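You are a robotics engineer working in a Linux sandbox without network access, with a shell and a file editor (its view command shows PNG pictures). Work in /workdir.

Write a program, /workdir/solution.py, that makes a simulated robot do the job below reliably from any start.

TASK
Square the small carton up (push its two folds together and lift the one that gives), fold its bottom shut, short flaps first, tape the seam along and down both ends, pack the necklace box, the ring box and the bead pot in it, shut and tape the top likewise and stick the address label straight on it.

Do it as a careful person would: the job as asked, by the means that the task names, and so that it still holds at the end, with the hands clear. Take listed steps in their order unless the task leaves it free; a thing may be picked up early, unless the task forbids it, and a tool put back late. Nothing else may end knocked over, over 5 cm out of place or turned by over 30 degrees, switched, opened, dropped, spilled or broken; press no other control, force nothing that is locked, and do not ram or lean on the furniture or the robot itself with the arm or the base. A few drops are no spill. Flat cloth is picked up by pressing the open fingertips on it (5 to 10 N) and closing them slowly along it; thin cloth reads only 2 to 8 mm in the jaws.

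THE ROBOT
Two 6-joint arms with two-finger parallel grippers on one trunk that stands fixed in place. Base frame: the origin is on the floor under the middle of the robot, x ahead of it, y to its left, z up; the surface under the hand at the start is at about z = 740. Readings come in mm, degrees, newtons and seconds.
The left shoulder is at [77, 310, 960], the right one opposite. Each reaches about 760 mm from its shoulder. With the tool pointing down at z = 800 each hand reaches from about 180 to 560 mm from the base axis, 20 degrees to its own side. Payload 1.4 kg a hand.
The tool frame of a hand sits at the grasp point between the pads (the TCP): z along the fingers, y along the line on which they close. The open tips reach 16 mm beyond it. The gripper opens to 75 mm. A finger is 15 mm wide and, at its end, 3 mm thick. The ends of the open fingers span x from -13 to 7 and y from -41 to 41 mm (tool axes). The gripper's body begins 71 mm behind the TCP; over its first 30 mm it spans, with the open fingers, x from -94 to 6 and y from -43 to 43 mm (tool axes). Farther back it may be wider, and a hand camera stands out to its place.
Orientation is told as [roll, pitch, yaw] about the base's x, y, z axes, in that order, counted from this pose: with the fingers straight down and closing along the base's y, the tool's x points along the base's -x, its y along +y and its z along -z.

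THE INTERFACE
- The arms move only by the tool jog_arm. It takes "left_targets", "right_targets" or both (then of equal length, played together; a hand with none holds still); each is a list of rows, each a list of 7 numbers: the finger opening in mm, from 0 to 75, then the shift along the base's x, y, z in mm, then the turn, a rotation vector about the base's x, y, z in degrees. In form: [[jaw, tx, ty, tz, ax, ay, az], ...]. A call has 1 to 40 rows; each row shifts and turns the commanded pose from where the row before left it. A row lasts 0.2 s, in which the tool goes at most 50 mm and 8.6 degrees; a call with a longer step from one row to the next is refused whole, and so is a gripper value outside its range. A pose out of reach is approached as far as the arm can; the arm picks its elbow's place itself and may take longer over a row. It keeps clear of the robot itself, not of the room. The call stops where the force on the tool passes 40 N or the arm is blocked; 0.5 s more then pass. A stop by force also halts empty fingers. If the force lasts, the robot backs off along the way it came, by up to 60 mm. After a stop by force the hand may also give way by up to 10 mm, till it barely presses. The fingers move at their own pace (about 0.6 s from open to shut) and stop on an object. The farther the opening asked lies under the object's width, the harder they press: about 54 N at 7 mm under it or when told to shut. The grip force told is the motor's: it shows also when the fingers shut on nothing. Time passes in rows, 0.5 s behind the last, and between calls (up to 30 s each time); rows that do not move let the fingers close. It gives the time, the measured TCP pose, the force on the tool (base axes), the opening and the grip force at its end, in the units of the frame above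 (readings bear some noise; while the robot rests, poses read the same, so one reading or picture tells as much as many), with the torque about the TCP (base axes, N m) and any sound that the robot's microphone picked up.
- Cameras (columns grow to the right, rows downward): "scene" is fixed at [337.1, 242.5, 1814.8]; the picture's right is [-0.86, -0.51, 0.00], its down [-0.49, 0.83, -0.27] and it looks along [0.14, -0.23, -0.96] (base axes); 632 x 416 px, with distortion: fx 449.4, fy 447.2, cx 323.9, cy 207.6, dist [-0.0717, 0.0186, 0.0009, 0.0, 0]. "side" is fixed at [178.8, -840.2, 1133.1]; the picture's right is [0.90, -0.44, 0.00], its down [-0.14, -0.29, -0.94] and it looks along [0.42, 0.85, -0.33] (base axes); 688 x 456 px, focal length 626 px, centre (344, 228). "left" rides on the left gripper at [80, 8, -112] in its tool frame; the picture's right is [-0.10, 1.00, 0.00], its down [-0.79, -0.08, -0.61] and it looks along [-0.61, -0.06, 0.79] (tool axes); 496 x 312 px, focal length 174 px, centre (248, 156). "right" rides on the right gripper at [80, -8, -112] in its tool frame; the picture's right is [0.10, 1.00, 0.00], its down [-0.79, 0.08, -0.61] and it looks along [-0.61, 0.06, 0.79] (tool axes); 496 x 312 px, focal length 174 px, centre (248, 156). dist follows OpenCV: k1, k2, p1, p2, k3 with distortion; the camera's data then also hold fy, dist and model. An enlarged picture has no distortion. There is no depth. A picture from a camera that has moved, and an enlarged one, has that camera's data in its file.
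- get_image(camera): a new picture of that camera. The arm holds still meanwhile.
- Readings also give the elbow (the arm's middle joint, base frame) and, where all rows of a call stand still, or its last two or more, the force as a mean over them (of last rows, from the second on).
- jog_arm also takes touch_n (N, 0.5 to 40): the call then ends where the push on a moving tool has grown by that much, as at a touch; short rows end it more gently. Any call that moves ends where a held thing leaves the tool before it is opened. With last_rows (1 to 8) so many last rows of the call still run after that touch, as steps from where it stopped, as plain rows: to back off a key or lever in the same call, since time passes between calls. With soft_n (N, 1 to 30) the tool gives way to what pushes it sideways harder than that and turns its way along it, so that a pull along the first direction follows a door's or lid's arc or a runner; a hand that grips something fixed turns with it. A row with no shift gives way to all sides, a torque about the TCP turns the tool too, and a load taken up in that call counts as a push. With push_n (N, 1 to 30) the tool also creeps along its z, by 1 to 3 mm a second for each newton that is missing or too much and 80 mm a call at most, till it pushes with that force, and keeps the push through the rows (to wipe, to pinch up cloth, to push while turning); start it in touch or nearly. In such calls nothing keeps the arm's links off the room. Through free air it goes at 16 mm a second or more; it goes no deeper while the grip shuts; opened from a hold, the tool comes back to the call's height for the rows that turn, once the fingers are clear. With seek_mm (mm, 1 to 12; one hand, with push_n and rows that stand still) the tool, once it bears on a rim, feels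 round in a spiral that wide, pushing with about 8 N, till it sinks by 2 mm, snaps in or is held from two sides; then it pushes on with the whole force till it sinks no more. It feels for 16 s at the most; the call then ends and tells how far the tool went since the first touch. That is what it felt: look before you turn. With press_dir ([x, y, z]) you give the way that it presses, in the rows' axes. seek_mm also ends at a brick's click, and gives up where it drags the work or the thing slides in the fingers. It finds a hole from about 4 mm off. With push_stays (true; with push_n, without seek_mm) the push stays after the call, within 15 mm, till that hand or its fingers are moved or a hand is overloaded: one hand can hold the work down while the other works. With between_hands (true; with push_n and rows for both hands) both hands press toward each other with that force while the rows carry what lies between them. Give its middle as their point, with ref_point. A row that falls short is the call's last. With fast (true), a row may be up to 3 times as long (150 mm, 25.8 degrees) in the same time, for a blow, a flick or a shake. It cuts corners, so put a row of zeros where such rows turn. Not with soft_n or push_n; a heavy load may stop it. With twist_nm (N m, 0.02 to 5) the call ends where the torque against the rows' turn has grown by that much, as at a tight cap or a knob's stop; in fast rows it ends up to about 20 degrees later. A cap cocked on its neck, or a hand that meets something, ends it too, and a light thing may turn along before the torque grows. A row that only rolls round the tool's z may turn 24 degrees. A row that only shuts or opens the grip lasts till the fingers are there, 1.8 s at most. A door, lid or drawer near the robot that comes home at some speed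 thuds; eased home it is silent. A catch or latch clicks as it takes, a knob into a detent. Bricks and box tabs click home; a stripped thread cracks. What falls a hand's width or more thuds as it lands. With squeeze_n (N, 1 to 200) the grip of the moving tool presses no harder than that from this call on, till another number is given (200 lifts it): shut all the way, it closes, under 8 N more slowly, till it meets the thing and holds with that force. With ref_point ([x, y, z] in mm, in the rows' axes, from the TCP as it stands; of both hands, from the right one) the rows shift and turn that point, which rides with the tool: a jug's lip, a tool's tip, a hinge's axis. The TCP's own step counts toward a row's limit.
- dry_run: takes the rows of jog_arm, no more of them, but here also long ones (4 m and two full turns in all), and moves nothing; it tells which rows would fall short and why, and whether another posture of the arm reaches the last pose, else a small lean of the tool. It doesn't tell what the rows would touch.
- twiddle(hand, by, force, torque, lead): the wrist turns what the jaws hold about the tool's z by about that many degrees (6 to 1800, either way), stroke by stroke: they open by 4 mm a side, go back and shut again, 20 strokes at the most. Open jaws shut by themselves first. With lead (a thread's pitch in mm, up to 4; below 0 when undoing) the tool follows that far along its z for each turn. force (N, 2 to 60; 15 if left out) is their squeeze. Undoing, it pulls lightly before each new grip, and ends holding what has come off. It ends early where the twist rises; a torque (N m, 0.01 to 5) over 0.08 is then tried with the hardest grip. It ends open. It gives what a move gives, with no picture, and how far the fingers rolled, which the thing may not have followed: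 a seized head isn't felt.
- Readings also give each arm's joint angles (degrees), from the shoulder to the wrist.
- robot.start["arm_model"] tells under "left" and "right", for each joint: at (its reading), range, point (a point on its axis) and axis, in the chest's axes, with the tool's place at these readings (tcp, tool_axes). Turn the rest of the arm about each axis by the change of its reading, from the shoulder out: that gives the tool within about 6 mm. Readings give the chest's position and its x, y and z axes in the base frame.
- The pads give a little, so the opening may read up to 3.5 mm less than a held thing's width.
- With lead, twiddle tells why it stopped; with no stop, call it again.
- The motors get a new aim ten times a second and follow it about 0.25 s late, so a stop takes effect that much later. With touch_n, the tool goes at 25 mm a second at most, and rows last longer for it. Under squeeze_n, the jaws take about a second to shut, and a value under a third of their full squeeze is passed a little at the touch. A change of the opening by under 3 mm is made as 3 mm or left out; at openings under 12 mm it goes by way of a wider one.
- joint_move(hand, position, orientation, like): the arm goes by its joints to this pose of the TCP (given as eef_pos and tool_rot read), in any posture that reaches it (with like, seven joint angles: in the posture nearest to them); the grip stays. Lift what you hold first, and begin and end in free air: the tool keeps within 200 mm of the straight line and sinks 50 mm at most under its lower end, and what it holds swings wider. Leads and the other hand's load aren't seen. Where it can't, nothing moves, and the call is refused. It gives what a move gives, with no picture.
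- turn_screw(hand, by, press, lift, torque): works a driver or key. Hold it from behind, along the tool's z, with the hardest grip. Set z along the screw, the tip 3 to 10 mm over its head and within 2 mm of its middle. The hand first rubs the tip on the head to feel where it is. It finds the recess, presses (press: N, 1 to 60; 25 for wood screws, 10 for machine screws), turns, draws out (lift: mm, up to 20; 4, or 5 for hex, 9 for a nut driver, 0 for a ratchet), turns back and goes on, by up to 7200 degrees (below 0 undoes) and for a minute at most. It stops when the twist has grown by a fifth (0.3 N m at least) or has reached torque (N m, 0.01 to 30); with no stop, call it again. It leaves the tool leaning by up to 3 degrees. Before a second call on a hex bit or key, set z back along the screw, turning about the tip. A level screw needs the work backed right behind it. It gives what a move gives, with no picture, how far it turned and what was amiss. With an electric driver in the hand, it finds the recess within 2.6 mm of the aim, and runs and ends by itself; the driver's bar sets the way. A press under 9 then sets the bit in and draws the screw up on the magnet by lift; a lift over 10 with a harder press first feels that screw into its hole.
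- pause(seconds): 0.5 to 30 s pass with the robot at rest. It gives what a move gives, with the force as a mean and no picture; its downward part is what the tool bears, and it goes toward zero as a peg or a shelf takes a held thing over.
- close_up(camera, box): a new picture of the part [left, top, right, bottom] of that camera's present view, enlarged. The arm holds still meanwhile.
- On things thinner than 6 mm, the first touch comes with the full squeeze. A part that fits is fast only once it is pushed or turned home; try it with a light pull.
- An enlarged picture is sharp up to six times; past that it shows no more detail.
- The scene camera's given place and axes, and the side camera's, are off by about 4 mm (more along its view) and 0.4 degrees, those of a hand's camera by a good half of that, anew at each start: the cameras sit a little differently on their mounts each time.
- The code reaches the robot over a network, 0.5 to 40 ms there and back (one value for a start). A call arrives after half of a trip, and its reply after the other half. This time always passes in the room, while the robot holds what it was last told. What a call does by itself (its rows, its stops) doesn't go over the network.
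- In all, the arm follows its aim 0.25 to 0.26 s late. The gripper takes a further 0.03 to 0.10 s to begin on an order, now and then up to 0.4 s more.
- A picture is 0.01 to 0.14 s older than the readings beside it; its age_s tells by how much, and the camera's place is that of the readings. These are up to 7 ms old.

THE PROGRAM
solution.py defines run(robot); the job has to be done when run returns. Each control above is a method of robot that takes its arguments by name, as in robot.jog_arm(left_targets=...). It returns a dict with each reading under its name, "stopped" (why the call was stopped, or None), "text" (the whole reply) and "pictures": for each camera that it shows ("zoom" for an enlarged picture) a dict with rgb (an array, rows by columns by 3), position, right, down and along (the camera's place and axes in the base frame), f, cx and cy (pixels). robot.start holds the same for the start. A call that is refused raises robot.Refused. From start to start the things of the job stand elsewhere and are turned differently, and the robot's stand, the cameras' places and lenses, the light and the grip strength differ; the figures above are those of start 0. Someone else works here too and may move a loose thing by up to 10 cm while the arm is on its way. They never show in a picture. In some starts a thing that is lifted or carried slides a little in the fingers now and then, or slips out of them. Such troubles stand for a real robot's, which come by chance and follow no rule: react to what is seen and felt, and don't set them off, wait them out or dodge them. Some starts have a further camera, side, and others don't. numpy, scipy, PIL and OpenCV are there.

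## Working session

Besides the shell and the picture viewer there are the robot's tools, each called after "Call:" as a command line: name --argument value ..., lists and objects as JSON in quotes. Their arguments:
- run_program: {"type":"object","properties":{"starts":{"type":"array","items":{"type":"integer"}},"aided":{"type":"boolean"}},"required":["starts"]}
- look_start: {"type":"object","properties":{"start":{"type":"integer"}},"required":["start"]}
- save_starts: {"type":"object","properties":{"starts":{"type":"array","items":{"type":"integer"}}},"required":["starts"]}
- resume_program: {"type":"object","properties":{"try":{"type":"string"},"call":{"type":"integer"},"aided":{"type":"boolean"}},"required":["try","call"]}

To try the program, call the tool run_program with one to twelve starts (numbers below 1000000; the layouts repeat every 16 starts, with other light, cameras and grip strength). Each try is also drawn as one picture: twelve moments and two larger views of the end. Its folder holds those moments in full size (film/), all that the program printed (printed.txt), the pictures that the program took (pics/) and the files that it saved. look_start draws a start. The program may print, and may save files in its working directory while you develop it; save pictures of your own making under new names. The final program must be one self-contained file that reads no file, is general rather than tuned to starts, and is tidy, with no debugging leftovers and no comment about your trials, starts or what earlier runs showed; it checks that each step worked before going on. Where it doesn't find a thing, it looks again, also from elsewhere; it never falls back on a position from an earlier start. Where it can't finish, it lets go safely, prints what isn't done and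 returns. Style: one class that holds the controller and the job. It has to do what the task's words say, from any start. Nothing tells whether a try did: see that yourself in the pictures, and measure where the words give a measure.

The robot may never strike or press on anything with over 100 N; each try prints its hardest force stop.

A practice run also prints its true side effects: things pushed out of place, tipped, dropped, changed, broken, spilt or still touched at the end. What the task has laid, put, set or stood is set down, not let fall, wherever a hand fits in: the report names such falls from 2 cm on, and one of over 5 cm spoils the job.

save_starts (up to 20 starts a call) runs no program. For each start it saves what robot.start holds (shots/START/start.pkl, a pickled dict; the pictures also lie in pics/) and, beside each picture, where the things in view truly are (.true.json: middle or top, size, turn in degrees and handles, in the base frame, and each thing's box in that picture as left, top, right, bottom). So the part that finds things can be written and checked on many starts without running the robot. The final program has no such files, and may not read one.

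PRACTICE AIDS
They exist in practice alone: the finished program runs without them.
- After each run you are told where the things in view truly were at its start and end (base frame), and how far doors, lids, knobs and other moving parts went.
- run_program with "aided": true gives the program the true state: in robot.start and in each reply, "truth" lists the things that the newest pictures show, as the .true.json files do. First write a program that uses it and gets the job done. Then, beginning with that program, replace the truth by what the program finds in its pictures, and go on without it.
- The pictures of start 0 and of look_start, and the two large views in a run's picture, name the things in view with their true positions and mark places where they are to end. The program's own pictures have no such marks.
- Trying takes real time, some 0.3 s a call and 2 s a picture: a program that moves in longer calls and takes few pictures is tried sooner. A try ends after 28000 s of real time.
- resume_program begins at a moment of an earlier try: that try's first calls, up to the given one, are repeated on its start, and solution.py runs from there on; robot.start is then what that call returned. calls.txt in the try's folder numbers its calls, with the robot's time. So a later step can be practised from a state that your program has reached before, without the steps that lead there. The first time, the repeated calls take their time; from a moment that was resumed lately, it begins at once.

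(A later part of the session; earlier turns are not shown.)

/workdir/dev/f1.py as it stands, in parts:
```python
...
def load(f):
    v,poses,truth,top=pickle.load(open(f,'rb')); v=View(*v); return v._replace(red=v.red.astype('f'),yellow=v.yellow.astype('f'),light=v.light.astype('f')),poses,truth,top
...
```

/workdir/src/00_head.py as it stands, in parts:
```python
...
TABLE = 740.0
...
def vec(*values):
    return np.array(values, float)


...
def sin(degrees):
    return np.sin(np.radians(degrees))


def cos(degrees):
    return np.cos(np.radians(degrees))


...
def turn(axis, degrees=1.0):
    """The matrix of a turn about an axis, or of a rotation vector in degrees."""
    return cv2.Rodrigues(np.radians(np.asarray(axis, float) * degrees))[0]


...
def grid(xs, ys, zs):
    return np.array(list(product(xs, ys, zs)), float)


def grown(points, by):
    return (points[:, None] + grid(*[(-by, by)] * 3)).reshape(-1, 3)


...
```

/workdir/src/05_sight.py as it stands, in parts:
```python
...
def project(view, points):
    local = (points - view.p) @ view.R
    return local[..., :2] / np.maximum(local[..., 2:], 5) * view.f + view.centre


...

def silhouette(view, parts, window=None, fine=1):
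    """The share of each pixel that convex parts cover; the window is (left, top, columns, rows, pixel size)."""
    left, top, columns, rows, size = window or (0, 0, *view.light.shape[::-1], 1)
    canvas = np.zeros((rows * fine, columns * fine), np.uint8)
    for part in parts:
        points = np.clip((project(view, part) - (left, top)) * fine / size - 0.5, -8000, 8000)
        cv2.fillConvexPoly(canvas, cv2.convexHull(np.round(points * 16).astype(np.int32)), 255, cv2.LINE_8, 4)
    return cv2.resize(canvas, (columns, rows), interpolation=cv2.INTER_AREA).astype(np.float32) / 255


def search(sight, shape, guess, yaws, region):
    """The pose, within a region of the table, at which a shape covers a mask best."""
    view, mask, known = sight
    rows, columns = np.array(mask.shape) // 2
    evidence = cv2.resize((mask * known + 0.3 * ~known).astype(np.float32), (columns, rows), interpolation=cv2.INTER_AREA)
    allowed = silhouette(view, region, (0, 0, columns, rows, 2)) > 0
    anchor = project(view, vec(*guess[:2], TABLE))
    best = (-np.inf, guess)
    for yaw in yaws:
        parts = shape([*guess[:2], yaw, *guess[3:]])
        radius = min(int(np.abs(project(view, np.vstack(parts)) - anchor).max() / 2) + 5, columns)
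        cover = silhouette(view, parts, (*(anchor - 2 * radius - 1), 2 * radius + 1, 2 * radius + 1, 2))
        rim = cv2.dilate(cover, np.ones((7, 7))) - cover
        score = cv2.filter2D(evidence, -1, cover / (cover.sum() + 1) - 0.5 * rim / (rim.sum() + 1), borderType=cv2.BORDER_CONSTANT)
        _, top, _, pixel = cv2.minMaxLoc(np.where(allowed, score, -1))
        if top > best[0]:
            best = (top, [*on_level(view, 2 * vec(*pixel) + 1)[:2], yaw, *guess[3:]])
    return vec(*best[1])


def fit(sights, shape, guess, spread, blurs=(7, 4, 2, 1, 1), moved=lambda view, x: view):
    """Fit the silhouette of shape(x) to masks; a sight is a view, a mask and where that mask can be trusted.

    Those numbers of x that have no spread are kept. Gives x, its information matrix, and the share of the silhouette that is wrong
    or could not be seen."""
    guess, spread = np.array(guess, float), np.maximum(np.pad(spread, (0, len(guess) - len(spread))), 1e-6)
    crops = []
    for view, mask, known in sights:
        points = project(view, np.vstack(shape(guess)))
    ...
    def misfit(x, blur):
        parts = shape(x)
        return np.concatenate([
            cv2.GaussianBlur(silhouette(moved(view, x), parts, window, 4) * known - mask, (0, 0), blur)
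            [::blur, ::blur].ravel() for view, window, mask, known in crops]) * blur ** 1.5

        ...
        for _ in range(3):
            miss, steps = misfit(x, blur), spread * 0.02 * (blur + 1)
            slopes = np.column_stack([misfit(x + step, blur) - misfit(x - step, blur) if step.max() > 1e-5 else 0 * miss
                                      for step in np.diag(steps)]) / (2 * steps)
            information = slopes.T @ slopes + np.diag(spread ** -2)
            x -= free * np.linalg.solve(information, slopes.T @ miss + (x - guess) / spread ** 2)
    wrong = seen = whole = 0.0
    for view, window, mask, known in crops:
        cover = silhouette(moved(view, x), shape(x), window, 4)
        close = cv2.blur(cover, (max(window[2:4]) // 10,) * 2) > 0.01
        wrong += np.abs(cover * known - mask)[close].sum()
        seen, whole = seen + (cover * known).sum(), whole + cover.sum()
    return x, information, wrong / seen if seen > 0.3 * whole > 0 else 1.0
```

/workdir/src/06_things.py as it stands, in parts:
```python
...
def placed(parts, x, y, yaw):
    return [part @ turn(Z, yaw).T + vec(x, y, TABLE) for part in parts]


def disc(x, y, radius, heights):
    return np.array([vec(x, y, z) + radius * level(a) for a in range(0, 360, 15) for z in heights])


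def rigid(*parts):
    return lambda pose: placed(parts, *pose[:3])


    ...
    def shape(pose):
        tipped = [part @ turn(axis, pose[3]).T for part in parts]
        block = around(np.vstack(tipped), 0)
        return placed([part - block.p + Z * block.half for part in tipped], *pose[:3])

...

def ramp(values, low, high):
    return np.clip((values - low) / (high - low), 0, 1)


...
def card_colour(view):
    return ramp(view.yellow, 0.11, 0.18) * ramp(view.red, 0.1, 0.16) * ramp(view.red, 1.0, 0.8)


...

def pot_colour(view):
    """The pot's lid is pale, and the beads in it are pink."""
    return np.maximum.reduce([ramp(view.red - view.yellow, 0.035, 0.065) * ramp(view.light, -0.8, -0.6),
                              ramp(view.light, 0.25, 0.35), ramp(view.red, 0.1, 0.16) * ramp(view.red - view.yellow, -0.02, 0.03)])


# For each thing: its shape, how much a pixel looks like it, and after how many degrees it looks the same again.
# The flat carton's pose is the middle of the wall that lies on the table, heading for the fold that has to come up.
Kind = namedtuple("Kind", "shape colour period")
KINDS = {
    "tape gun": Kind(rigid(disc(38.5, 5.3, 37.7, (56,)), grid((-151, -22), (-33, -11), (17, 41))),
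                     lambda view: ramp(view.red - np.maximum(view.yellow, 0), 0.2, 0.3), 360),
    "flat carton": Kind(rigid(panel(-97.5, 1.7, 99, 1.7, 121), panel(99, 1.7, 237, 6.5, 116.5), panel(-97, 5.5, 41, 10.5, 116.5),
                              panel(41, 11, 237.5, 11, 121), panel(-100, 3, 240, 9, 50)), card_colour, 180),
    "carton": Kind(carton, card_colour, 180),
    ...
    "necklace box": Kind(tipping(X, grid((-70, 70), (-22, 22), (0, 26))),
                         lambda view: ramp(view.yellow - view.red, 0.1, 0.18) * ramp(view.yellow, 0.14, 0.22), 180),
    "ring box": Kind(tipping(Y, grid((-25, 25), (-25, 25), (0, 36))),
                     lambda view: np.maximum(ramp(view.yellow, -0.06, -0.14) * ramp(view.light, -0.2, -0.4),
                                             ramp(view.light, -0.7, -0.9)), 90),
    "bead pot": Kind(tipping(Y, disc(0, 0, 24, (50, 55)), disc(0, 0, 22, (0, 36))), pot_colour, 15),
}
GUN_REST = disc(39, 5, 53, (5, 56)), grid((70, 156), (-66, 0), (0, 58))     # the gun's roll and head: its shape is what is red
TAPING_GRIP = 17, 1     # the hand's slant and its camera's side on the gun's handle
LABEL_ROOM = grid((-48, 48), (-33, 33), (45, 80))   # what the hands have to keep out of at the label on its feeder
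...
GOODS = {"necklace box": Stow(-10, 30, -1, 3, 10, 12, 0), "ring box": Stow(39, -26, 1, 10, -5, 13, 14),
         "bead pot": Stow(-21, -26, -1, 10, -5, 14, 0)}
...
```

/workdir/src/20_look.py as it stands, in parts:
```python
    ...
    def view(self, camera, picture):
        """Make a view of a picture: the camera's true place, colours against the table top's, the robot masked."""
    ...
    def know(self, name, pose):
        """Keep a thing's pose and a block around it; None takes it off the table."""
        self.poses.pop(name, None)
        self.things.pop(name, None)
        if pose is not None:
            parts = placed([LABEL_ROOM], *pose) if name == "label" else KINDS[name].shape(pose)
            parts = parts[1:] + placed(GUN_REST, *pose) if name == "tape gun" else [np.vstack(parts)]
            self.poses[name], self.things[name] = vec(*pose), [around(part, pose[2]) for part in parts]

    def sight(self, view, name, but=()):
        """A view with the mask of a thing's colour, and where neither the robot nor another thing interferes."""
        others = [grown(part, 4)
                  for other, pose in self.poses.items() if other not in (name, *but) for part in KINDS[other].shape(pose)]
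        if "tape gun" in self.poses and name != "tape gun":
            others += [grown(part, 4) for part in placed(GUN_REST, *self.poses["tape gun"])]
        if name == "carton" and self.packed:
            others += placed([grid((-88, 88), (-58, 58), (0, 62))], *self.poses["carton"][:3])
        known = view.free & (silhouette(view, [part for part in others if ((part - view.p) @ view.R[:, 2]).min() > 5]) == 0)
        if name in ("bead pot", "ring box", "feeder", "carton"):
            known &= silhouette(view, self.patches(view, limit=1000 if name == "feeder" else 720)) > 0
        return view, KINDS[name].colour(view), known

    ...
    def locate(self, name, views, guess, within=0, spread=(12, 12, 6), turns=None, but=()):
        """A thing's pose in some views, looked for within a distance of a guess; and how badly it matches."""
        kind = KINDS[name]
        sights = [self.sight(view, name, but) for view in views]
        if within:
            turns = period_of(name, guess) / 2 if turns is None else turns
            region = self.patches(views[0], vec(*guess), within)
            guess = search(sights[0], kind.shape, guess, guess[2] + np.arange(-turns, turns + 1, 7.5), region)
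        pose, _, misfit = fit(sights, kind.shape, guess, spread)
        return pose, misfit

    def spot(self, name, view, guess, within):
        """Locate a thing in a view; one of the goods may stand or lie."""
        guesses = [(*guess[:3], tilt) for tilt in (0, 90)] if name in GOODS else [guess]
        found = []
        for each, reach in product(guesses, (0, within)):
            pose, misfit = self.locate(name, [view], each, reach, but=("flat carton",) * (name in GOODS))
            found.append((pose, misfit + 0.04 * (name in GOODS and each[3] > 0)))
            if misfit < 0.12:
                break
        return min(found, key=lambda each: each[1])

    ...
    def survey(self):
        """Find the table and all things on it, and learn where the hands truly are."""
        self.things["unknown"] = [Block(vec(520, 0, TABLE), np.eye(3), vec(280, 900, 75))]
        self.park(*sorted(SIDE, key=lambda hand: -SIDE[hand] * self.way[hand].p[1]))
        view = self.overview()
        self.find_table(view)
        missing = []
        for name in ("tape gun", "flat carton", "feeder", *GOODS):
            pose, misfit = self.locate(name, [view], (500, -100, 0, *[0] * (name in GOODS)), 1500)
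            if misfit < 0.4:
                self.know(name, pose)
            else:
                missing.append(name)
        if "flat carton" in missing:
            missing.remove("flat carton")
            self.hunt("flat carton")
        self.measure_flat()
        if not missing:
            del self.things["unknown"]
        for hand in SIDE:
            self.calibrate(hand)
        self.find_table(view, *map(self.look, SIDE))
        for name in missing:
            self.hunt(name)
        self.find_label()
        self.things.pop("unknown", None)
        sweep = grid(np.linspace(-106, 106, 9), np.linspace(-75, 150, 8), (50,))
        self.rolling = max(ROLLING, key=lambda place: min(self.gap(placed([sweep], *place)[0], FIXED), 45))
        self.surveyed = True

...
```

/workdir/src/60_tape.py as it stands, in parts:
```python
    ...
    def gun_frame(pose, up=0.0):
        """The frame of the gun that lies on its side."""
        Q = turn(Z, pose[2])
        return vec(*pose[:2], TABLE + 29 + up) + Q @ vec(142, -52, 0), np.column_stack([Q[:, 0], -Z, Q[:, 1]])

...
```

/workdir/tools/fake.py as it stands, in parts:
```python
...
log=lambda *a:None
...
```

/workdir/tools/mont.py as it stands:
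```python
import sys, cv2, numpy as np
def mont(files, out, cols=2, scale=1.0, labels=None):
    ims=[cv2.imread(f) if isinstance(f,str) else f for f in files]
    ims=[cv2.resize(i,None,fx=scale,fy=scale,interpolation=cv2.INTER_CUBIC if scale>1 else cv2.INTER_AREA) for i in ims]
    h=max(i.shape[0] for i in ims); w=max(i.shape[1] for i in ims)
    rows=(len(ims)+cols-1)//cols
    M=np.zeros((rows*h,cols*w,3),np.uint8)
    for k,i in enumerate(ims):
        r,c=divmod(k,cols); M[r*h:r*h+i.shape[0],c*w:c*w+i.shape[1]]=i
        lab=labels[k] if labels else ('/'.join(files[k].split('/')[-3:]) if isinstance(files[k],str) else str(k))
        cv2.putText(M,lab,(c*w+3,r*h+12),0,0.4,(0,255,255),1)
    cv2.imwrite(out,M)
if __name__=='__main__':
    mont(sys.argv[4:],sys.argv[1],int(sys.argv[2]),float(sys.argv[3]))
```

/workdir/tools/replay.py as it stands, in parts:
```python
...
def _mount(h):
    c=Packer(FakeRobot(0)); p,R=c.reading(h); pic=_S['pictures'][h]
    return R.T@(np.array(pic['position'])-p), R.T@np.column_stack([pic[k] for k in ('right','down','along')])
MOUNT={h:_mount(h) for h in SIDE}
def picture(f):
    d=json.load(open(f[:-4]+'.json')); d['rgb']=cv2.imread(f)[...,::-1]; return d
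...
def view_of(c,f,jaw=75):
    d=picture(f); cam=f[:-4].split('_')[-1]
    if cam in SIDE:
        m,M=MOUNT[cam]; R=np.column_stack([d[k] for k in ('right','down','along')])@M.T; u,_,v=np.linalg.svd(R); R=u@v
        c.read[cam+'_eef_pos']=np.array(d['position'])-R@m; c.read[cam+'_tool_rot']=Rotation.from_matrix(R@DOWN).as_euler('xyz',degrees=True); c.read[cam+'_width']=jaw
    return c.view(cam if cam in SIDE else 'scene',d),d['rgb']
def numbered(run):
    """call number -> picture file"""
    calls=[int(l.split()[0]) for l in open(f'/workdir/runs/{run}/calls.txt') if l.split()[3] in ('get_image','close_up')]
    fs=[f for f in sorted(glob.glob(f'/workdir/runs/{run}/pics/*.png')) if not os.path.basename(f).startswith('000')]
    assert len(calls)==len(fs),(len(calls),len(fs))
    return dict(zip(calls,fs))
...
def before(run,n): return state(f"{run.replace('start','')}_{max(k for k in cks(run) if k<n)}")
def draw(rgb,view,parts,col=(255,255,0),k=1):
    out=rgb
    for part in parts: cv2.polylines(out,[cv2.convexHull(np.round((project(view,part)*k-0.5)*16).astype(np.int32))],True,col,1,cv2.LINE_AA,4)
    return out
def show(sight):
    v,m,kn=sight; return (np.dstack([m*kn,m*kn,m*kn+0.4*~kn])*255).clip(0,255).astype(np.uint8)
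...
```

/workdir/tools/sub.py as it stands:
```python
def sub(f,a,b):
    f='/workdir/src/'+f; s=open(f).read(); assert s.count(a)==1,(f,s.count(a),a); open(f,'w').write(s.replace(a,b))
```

View /workdir/view/a.png

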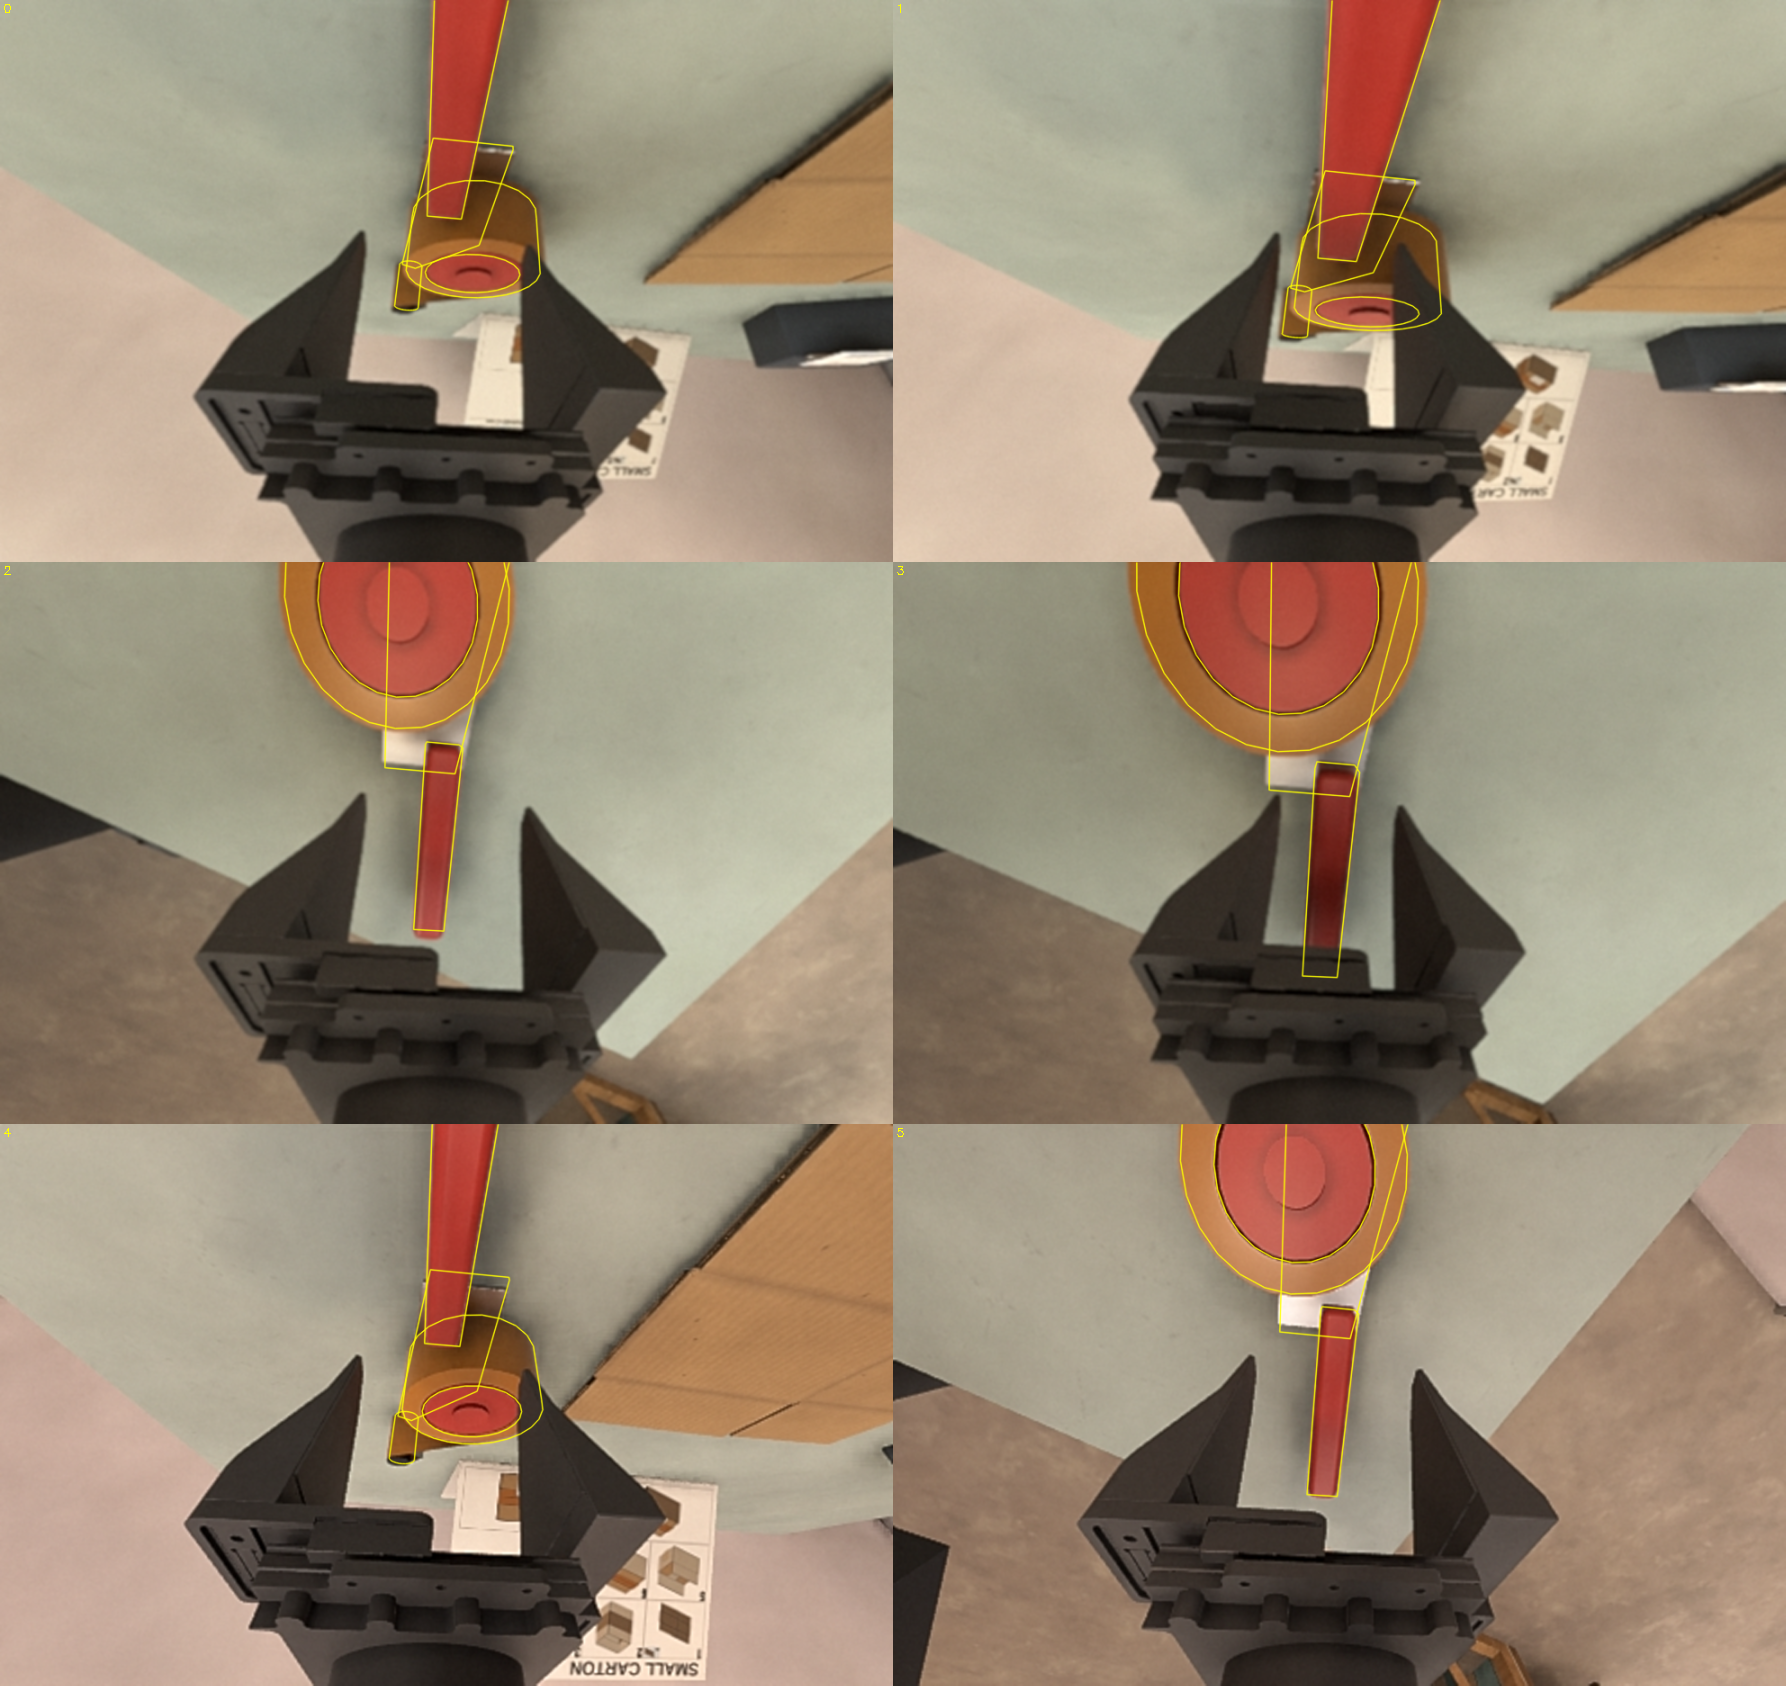

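```bash
cd /workdir && cat > dev/g2.py <<'EOF'
exec(open('/workdir/tools/replay.py').read())
np.set_printoptions(precision=2)
def cyl(x,z,r,ys): return np.array([vec(x+r*cos(a),y,z+r*sin(a)) for a in range(0,360,15) for y in ys])
PARTS=[cyl(-103.5,57.3,53,(-27,24)),cyl(-103.5,57.3,39,(-27.5,)),grid((-293,-164),(-15,15),(19,41))]
for s in range(79,91):
    run=f'137_start{s}'; P=numbered(run); L=open(f'/workdir/runs/{run}/log.txt').read().split('\n')
    st=[int(l.split()[1][1:]) for l in L if l.startswith('STEP') and ('tape the' in l and 'slide' not in l or 'gun' in l)]
    for s0 in st[:1]:
        ns=[n for n in P if n>s0 and 'right' in P[n]][:1]+[n for n in P if n<=s0 and 'zoom' in P[n]][:1]
        for n in ns:
            c=before(run,s0+1)
            if 'zoom' in P[n]:
                pass
            v,rgb=view_of(c,P[n]); pose,mis=c.spot('tape gun',v,c.poses['tape gun'],130)
            if mis>0.3: continue
            o,G=c.gun_frame(pose); m=[silhouette(v,[o+p@G.T])>0 for p in PARTS]
            er=lambda a:cv2.erode(a.astype(np.uint8),np.ones((3,3)))>0
            roll=er(m[0]&~m[1]&~m[2]&v.free); red=er((m[1]|m[2])&v.free); card=er((silhouette(v,KINDS['flat carton'].shape(c.poses['flat carton']))>0)&v.free) if 'flat carton' in c.poses else roll
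            f=lambda k:' '.join(str(np.percentile(ch[k],(5,50,95))) for ch in (v.red,v.yellow)) if k.sum()>10 else '-'
            print(s,P[n][-8:-4],'roll',f(roll),'| red',f(red),'| card',f(card))
EOF
python3 dev/g2.py
```

```text
79 ight roll [0.33 0.45 0.48] [0.33 0.59 0.73] | red [0.63 0.99 1.1 ] [0.02 0.05 0.13] | card [0.25 0.26 0.27] [0.24 0.28 0.29]
79 zoom roll [0.31 0.39 0.46] [0.27 0.41 0.56] | red [0.55 0.83 1.03] [-0.03  0.    0.16] | card [0.24 0.27 0.28] [0.23 0.27 0.29]
80 zoom roll [0.27 0.43 0.46] [0.21 0.54 0.61] | red [0.02 0.87 0.96] [-0.    0.03  0.29] | card [0.25 0.27 0.28] [0.24 0.27 0.29]
81 ight roll [0.37 0.44 0.49] [0.42 0.59 0.77] | red [0.75 1.01 1.08] [0.03 0.05 0.1 ] | card [0.19 0.25 0.26] [0.17 0.26 0.27]
81 zoom roll [0.29 0.41 0.46] [0.27 0.46 0.58] | red [0.58 0.88 1.01] [-0.02  0.02  0.18] | card [0.25 0.27 0.29] [0.24 0.27 0.29]
82 ight roll [0.33 0.43 0.48] [0.34 0.58 0.75] | red [0.59 0.96 1.01] [0.01 0.04 0.09] | card [0.13 0.25 0.27] [0.11 0.27 0.29]
82 zoom roll [0.26 0.34 0.38] [0.21 0.28 0.38] | red [0.57 0.76 0.95] [-0.05 -0.03  0.11] | card [0.23 0.25 0.26] [0.23 0.27 0.29]
83 ight roll [0.35 0.43 0.48] [0.38 0.55 0.71] | red [0.72 0.98 1.09] [0.04 0.06 0.12] | card [0.21 0.25 0.26] [0.19 0.26 0.28]
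83 zoom roll [0.3  0.39 0.44] [0.29 0.43 0.57] | red [0.59 0.86 1.  ] [-0.01  0.02  0.21] | card [0.23 0.25 0.27] [0.25 0.28 0.3 ]
84 ight roll [0.32 0.45 0.49] [0.33 0.57 0.72] | red [0.71 0.98 1.11] [0.01 0.05 0.12] | card [0.24 0.27 0.29] [0.22 0.27 0.29]
84 zoom roll [0.31 0.42 0.46] [0.28 0.45 0.59] | red [0.56 0.87 1.03] [-0.05 -0.    0.16] | card [0.25 0.27 0.29] [0.24 0.26 0.29]
85 ight roll [0.35 0.44 0.48] [0.37 0.6  0.77] | red [0.7  0.97 1.1 ] [0.03 0.06 0.12] | card [0.24 0.26 0.27] [0.25 0.28 0.29]
85 zoom roll [0.27 0.34 0.39] [0.21 0.3  0.41] | red [0.53 0.73 0.98] [-0.02 -0.01  0.15] | card [0.25 0.26 0.27] [0.25 0.27 0.28]
86 ight roll [0.35 0.44 0.49] [0.39 0.63 0.8 ] | red [0.65 0.98 1.09] [0.03 0.06 0.12] | card [0.23 0.26 0.27] [0.23 0.27 0.29]
86 zoom roll [0.31 0.42 0.46] [0.31 0.5  0.62] | red [0.59 0.9  1.03] [0.   0.03 0.22] | card [0.25 0.27 0.28] [0.23 0.27 0.28]
87 ight roll [0.3  0.45 0.49] [0.27 0.6  0.77] | red [0.6  1.   1.08] [0.02 0.05 0.16] | card [0.07 0.25 0.27] [0.02 0.26 0.27]
87 zoom roll [0.25 0.31 0.45] [0.14 0.27 0.55] | red [0.48 0.63 1.02] [-0.06 -0.02  0.12] | card [0.25 0.27 0.28] [0.25 0.28 0.29]
88 ight roll [0.36 0.44 0.49] [0.4  0.57 0.74] | red [0.82 1.01 1.13] [0.03 0.06 0.12] | card [0.21 0.25 0.26] [0.2  0.27 0.29]
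88 zoom roll [0.3  0.4  0.47] [0.26 0.46 0.62] | red [0.48 0.85 1.01] [-0.01  0.03  0.17] | card [0.24 0.26 0.28] [0.24 0.28 0.3 ]
89 ight roll [0.36 0.42 0.47] [0.4  0.58 0.74] | red [0.75 0.98 1.08] [0.03 0.05 0.1 ] | card [0.22 0.24 0.25] [0.21 0.26 0.28]
89 zoom roll [0.29 0.35 0.44] [0.25 0.36 0.53] | red [0.46 0.76 0.95] [-0.    0.01  0.23] | card [0.23 0.25 0.25] [0.25 0.28 0.29]
90 ight roll [0.34 0.38 0.41] [0.4  0.5  0.67] | red [0.01 0.88 0.94] [-0.01  0.01  0.38] | card [0.34 0.38 0.41] [0.4  0.5  0.67]
```

```bash
cd /workdir && cp -r src src_137 && cat > /tmp/e1.py <<'EOF'
exec(open('/workdir/tools/sub.py').read())
sub('05_sight.py','''def silhouette(view, parts, window=None, fine=1):
    """The share of each pixel that convex parts cover; the window is (left, top, columns, rows, pixel size)."""
    left, top, columns, rows, size = window or (0, 0, *view.light.shape[::-1], 1)
    canvas = np.zeros((rows * fine, columns * fine), np.uint8)
    for part in parts:
        points = np.clip((project(view, part) - (left, top)) * fine / size - 0.5, -8000, 8000)
        cv2.fillConvexPoly(canvas, cv2.convexHull(np.round(points * 16).astype(np.int32)), 255, cv2.LINE_8, 4)
''','''def silhouette(view, parts, window=None, fine=1, shades=None):
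    """The share of each pixel that convex parts cover; the window is (left, top, columns, rows, pixel size).

    Parts with shades are layers that hide each other, and the first of them is flat."""
    left, top, columns, rows, size = window or (0, 0, *view.light.shape[::-1], 1)
    canvas = np.zeros((rows * fine, columns * fine), np.uint8)
    layers = list(zip(parts, shades or [1] * len(parts)))
    if shades and np.linalg.det(parts[0][:3] - view.p) < 0:
        layers.reverse()
    for part, shade in layers:
        points = np.clip((project(view, part) - (left, top)) * fine / size - 0.5, -8000, 8000)
        cv2.fillConvexPoly(canvas, cv2.convexHull(np.round(points * 16).astype(np.int32)), 255 * shade, cv2.LINE_8, 4)
''')
sub('05_sight.py','def search(sight, shape, guess, yaws, region):','def search(sight, shape, guess, yaws, region, shades=None):')
sub('05_sight.py','''2 * radius + 1, 2 * radius + 1, 2))
        rim = cv2.dilate(cover, np.ones((7, 7))) - cover''','''2 * radius + 1, 2 * radius + 1, 2), 1, shades)
        rim = cv2.dilate(cover, np.ones((7, 7))) - cover''')
sub('05_sight.py','moved=lambda view, x: view):','moved=lambda view, x: view, shades=None):')
sub('05_sight.py','silhouette(moved(view, x), parts, window, 4) * known','silhouette(moved(view, x), parts, window, 4, shades) * known')
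sub('05_sight.py','cover = silhouette(moved(view, x), shape(x), window, 4)','cover = silhouette(moved(view, x), shape(x), window, 4, shades)')

sub('06_things.py','''def ramp(values''','''def drum(x, z, radius, ys):
    return disc(x, z, radius, ys)[:, [0, 2, 1]]


# The tape gun's frame lies in the roller: x forward, y along the roller, z up as it is used.
# Its parts from one side to the other: the hub, the roller, the handle, the roll, the hub again and the steel plate.
GUN = (drum(-103.5, 57.3, 37.7, (-27.5,)), drum(0, 0, 13, (-25, 25)), grid((-293, -164), (-15, 15), (19, 41)),
       drum(-103.5, 57.3, 54.5, (-27, 24)), drum(-103.5, 57.3, 37.7, (24.5,)),
       np.vstack([grid((x,), (26, 29), zs) for x, zs in ((-183, (20, 70)), (-90, (14, 70)), (8, (-10, 5)))]))


def gun_frame(pose, up=0.0):
    """The frame of the gun that is up above the table; its pose ends with its roll and its pitch, both 0 if it lies on its plate."""
    G = turn(Z, pose[2]) @ turn(Y, pose[4]) @ turn(X, pose[3] - 90)
    return vec(*pose[:2] - G[:2] @ vec(-142, 0, 52), TABLE + up - (np.vstack(GUN) @ G[2]).min()), G


def gun(pose):
    roller, G = gun_frame(pose)
    return [roller + part @ G.T for part in GUN]


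def ramp(values''')
sub('06_things.py','''def pot_colour(view):
    """The pot's lid is pale, and the beads in it are pink."""
    return np.maximum.reduce([ramp(view.red - view.yellow, 0.035, 0.065) * ramp(view.light, -0.8, -0.6),
                              ramp(view.light, 0.25, 0.35), ramp(view.red, 0.1, 0.16) * ramp(view.red - view.yellow, -0.02, 0.03)])
''','''def gun_colour(view):
    """The gun's handle and hub are red, and its tape is brown."""
    return np.maximum(ramp(view.red - np.maximum(view.yellow, 0), 0.2, 0.3), 0.4 * ramp(np.minimum(view.red, view.yellow + 0.05), 0.17, 0.27))


def pot_colour(view):
    """The pot's lid is pale, and the beads in it are pink."""
    pink = view.red - view.yellow
    return (1 - card_colour(view)) * np.maximum.reduce([
        ramp(view.light, 0.25, 0.35), ramp(pink, 0.035, 0.065) * ramp(view.light, -0.8, -0.6), ramp(pink, -0.02, 0.03) * ramp(view.red, 0.1, 0.16)])
''')
sub('06_things.py','''# For each thing: its shape, how much a pixel looks like it, and after how many degrees it looks the same again.
''','''# For each thing: its shape, how much a pixel looks like it, after how many degrees it looks the same again,
# the ends of its pose in all the ways that it may rest, and the shades of its parts.
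''')
sub('06_things.py','''Kind = namedtuple("Kind", "shape colour period")''','''Kind = namedtuple("Kind", "shape colour period rests shades", defaults=([()], None))''')
sub('06_things.py','''    "tape gun": Kind(rigid(disc(38.5, 5.3, 37.7, (56,)), grid((-151, -22), (-33, -11), (17, 41))),
                     lambda view: ramp(view.red - np.maximum(view.yellow, 0), 0.2, 0.3), 360),
''','''    "tape gun": Kind(gun, gun_colour, 360, [(0, 0), (180, -5), (90, -6), (-90, -20)], (1, 0.4, 1, 0.4, 1, 0)),
''')
sub('06_things.py','ramp(view.yellow, 0.14, 0.22), 180),','ramp(view.yellow, 0.14, 0.22), 180, [(0,), (90,)]),')
sub('06_things.py','ramp(view.light, -0.7, -0.9)), 90),','ramp(view.light, -0.7, -0.9)), 90, [(0,), (90,)]),')
sub('06_things.py','pot_colour, 15),','pot_colour, 15, [(0,), (90,)]),')
sub('06_things.py','''GUN_REST = disc(39, 5, 53, (5, 56)), grid((70, 156), (-66, 0), (0, 58))     # the gun's roll and head: its shape is what is red
''','')
sub('20_look.py','''parts = parts[1:] + placed(GUN_REST, *pose) if name''','''parts = parts[1:4] if name''')
sub('20_look.py','''        if "tape gun" in self.poses and name != "tape gun":
            others += [grown(part, 4) for part in placed(GUN_REST, *self.poses["tape gun"])]
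''','')
sub('20_look.py','turns + 1, 7.5), region)','turns + 1, 7.5), region, kind.shades)')
sub('20_look.py','fit(sights, kind.shape, guess, spread)','fit(sights, kind.shape, guess, spread, shades=kind.shades)')
sub('20_look.py','''        """Locate a thing in a view; one of the goods may stand or lie."""
        guesses = [(*guess[:3], tilt) for tilt in (0, 90)] if name in GOODS else [guess]
        found = []
        for each, reach in product(guesses, (0, within)):
            pose, misfit = self.locate(name, [view], each, reach, but=("flat carton",) * (name in GOODS))
            found.append((pose, misfit + 0.04 * (name in GOODS and each[3] > 0)))
''','''        """Locate a thing in a view, whichever way up it is."""
        found = []
        for rest, reach in product(KINDS[name].rests, (0, within)):
            pose, misfit = self.locate(name, [view], (*guess[:3], *rest), reach, but=("flat carton",) * (name in GOODS))
            found.append((pose, misfit + 0.04 * any(rest)))
''')
sub('20_look.py','(500, -100, 0, *[0] * (name in GOODS)), 1500)','(500, -100, 0, *KINDS[name].rests[0]), 1500)')
EOF
python3 /tmp/e1.py; grep -n "hunt(\|spot(" src/*.py; cat >> tools/replay.py <<'EOF'
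_state=state
def state(ck):
    c=_state(ck); g=c.poses.get('tape gun')
    if g is not None and len(g)==3: c.know('tape gun',(*g,0,0))
    if c.gun_home is not None and len(c.gun_home)==3: c.gun_home=vec(*c.gun_home,0,0)
    return c
EOF
cat > dev/g3.py <<'EOF'
exec(open('/workdir/tools/replay.py').read())
ims=[]
for run,ck,fs in (('138_start86','137_86_219',('259_zoom','263_zoom','266_zoom','269_zoom')),('139_start82','137_82_185',('224_zoom','228_zoom'))):
    c=state(ck)
    g=pickle.load(open(f'/workdir/runs/{run}/g.pkl','rb')) if 0 else None
    for f in fs:
        f=f'/workdir/runs/{run}/pics/{f}.png'; d=picture(f); cam='scene' if d['position'][2]>1400 else 'right'
        if cam=='right':
            d0=picture(f.replace(f[-12:],f'{int(f[-12:-9])-1}_right.png')); view_of(c,f.replace(f[-12:],f'{int(f[-12:-9])-1}_right.png'))
        v=c.view(cam,d); rgb=d['rgb']; c.know('tape gun',None); t=time.time()
        pose,mis=c.spot('tape gun',v,(500,-550,0),400); print(f[-12:],pose,mis,time.time()-t)
        s=c.sight(v,'tape gun')
        ims+=[draw(rgb.copy(),v,gun(pose))[...,::-1],show(s)[...,::-1],np.dstack([silhouette(v,gun(pose),shades=KINDS['tape gun'].shades)*255]*3).astype(np.uint8)]
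mont(ims,'/workdir/view/a.png',3,0.75)
EOF
python3 dev/g3.py
```

```text
src/20_look.py:124:    def spot(self, name, view, guess, within):
src/20_look.py:134:    def hunt(self, name, guess=(450, -100, 0), gone=False):
src/20_look.py:139:        pose, misfit = self.spot(name, self.overview(), guess, 1500)
src/20_look.py:146:            pose, misfit = self.spot(name, self.look_at(hand, place, 300), [*place[:2], guess[2]], 200)
src/20_look.py:155:        pose, misfit = self.spot(name, self.look(hand), before, 130); log('seen', name, pose, misfit)
src/20_look.py:159:            self.hunt(name, before, gone=True)
src/20_look.py:195:            self.hunt("flat carton")
src/20_look.py:203:            self.hunt(name)
src/20_look.py:216:            pose = self.hunt("flat carton", (x, y, yaw))
src/55_pack.py:77:            self.hunt(name)
src/70_label.py:32:            lying = [self.label_way(self.label_spot(-33) + Z * up, self.poses["carton"][2], pinch, 25) for up in (5, 60)]
src/70_label.py:40:    def label_spot(self, along):
src/70_label.py:75:            return self.label_way(self.label_spot(along) - miss + Z * up, yaw - askew, self.pinch, 25, jaw)
src/70_label.py:78:            return touch(self.label_spot(along) + across * aside + Z * up, grasp_axes(-across, -22), 30, -Z * force)
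src/70_label.py:86:        view = self.overview(self.label_spot(0) + Z * 50, 380)
src/70_label.py:110:        middle, yaw = self.label_spot(0), self.poses["carton"][2]
259_zoom.png [ 584.4 -511.6  108.9  180.    -5. ] 0.25730848 1.3765981197357178
263_zoom.png [ 602.6 -552.1  -83.8  180.    -5. ] 0.5585027 1.320387363433838
266_zoom.png [ 581.2 -518.7  111.1  180.    -5. ] 0.17870465 1.1141619682312012
269_zoom.png [ 578.4 -520.1  114.8  180.    -5. ] 0.24178407 1.0514943599700928
224_zoom.png [ 544.7 -748.5   82.6  -90.   -20. ] 0.47306848 1.2682530879974365
228_zoom.png [ 497.8 -540.2    5.   -90.   -20. ] 0.04 1.8082005977630615
```

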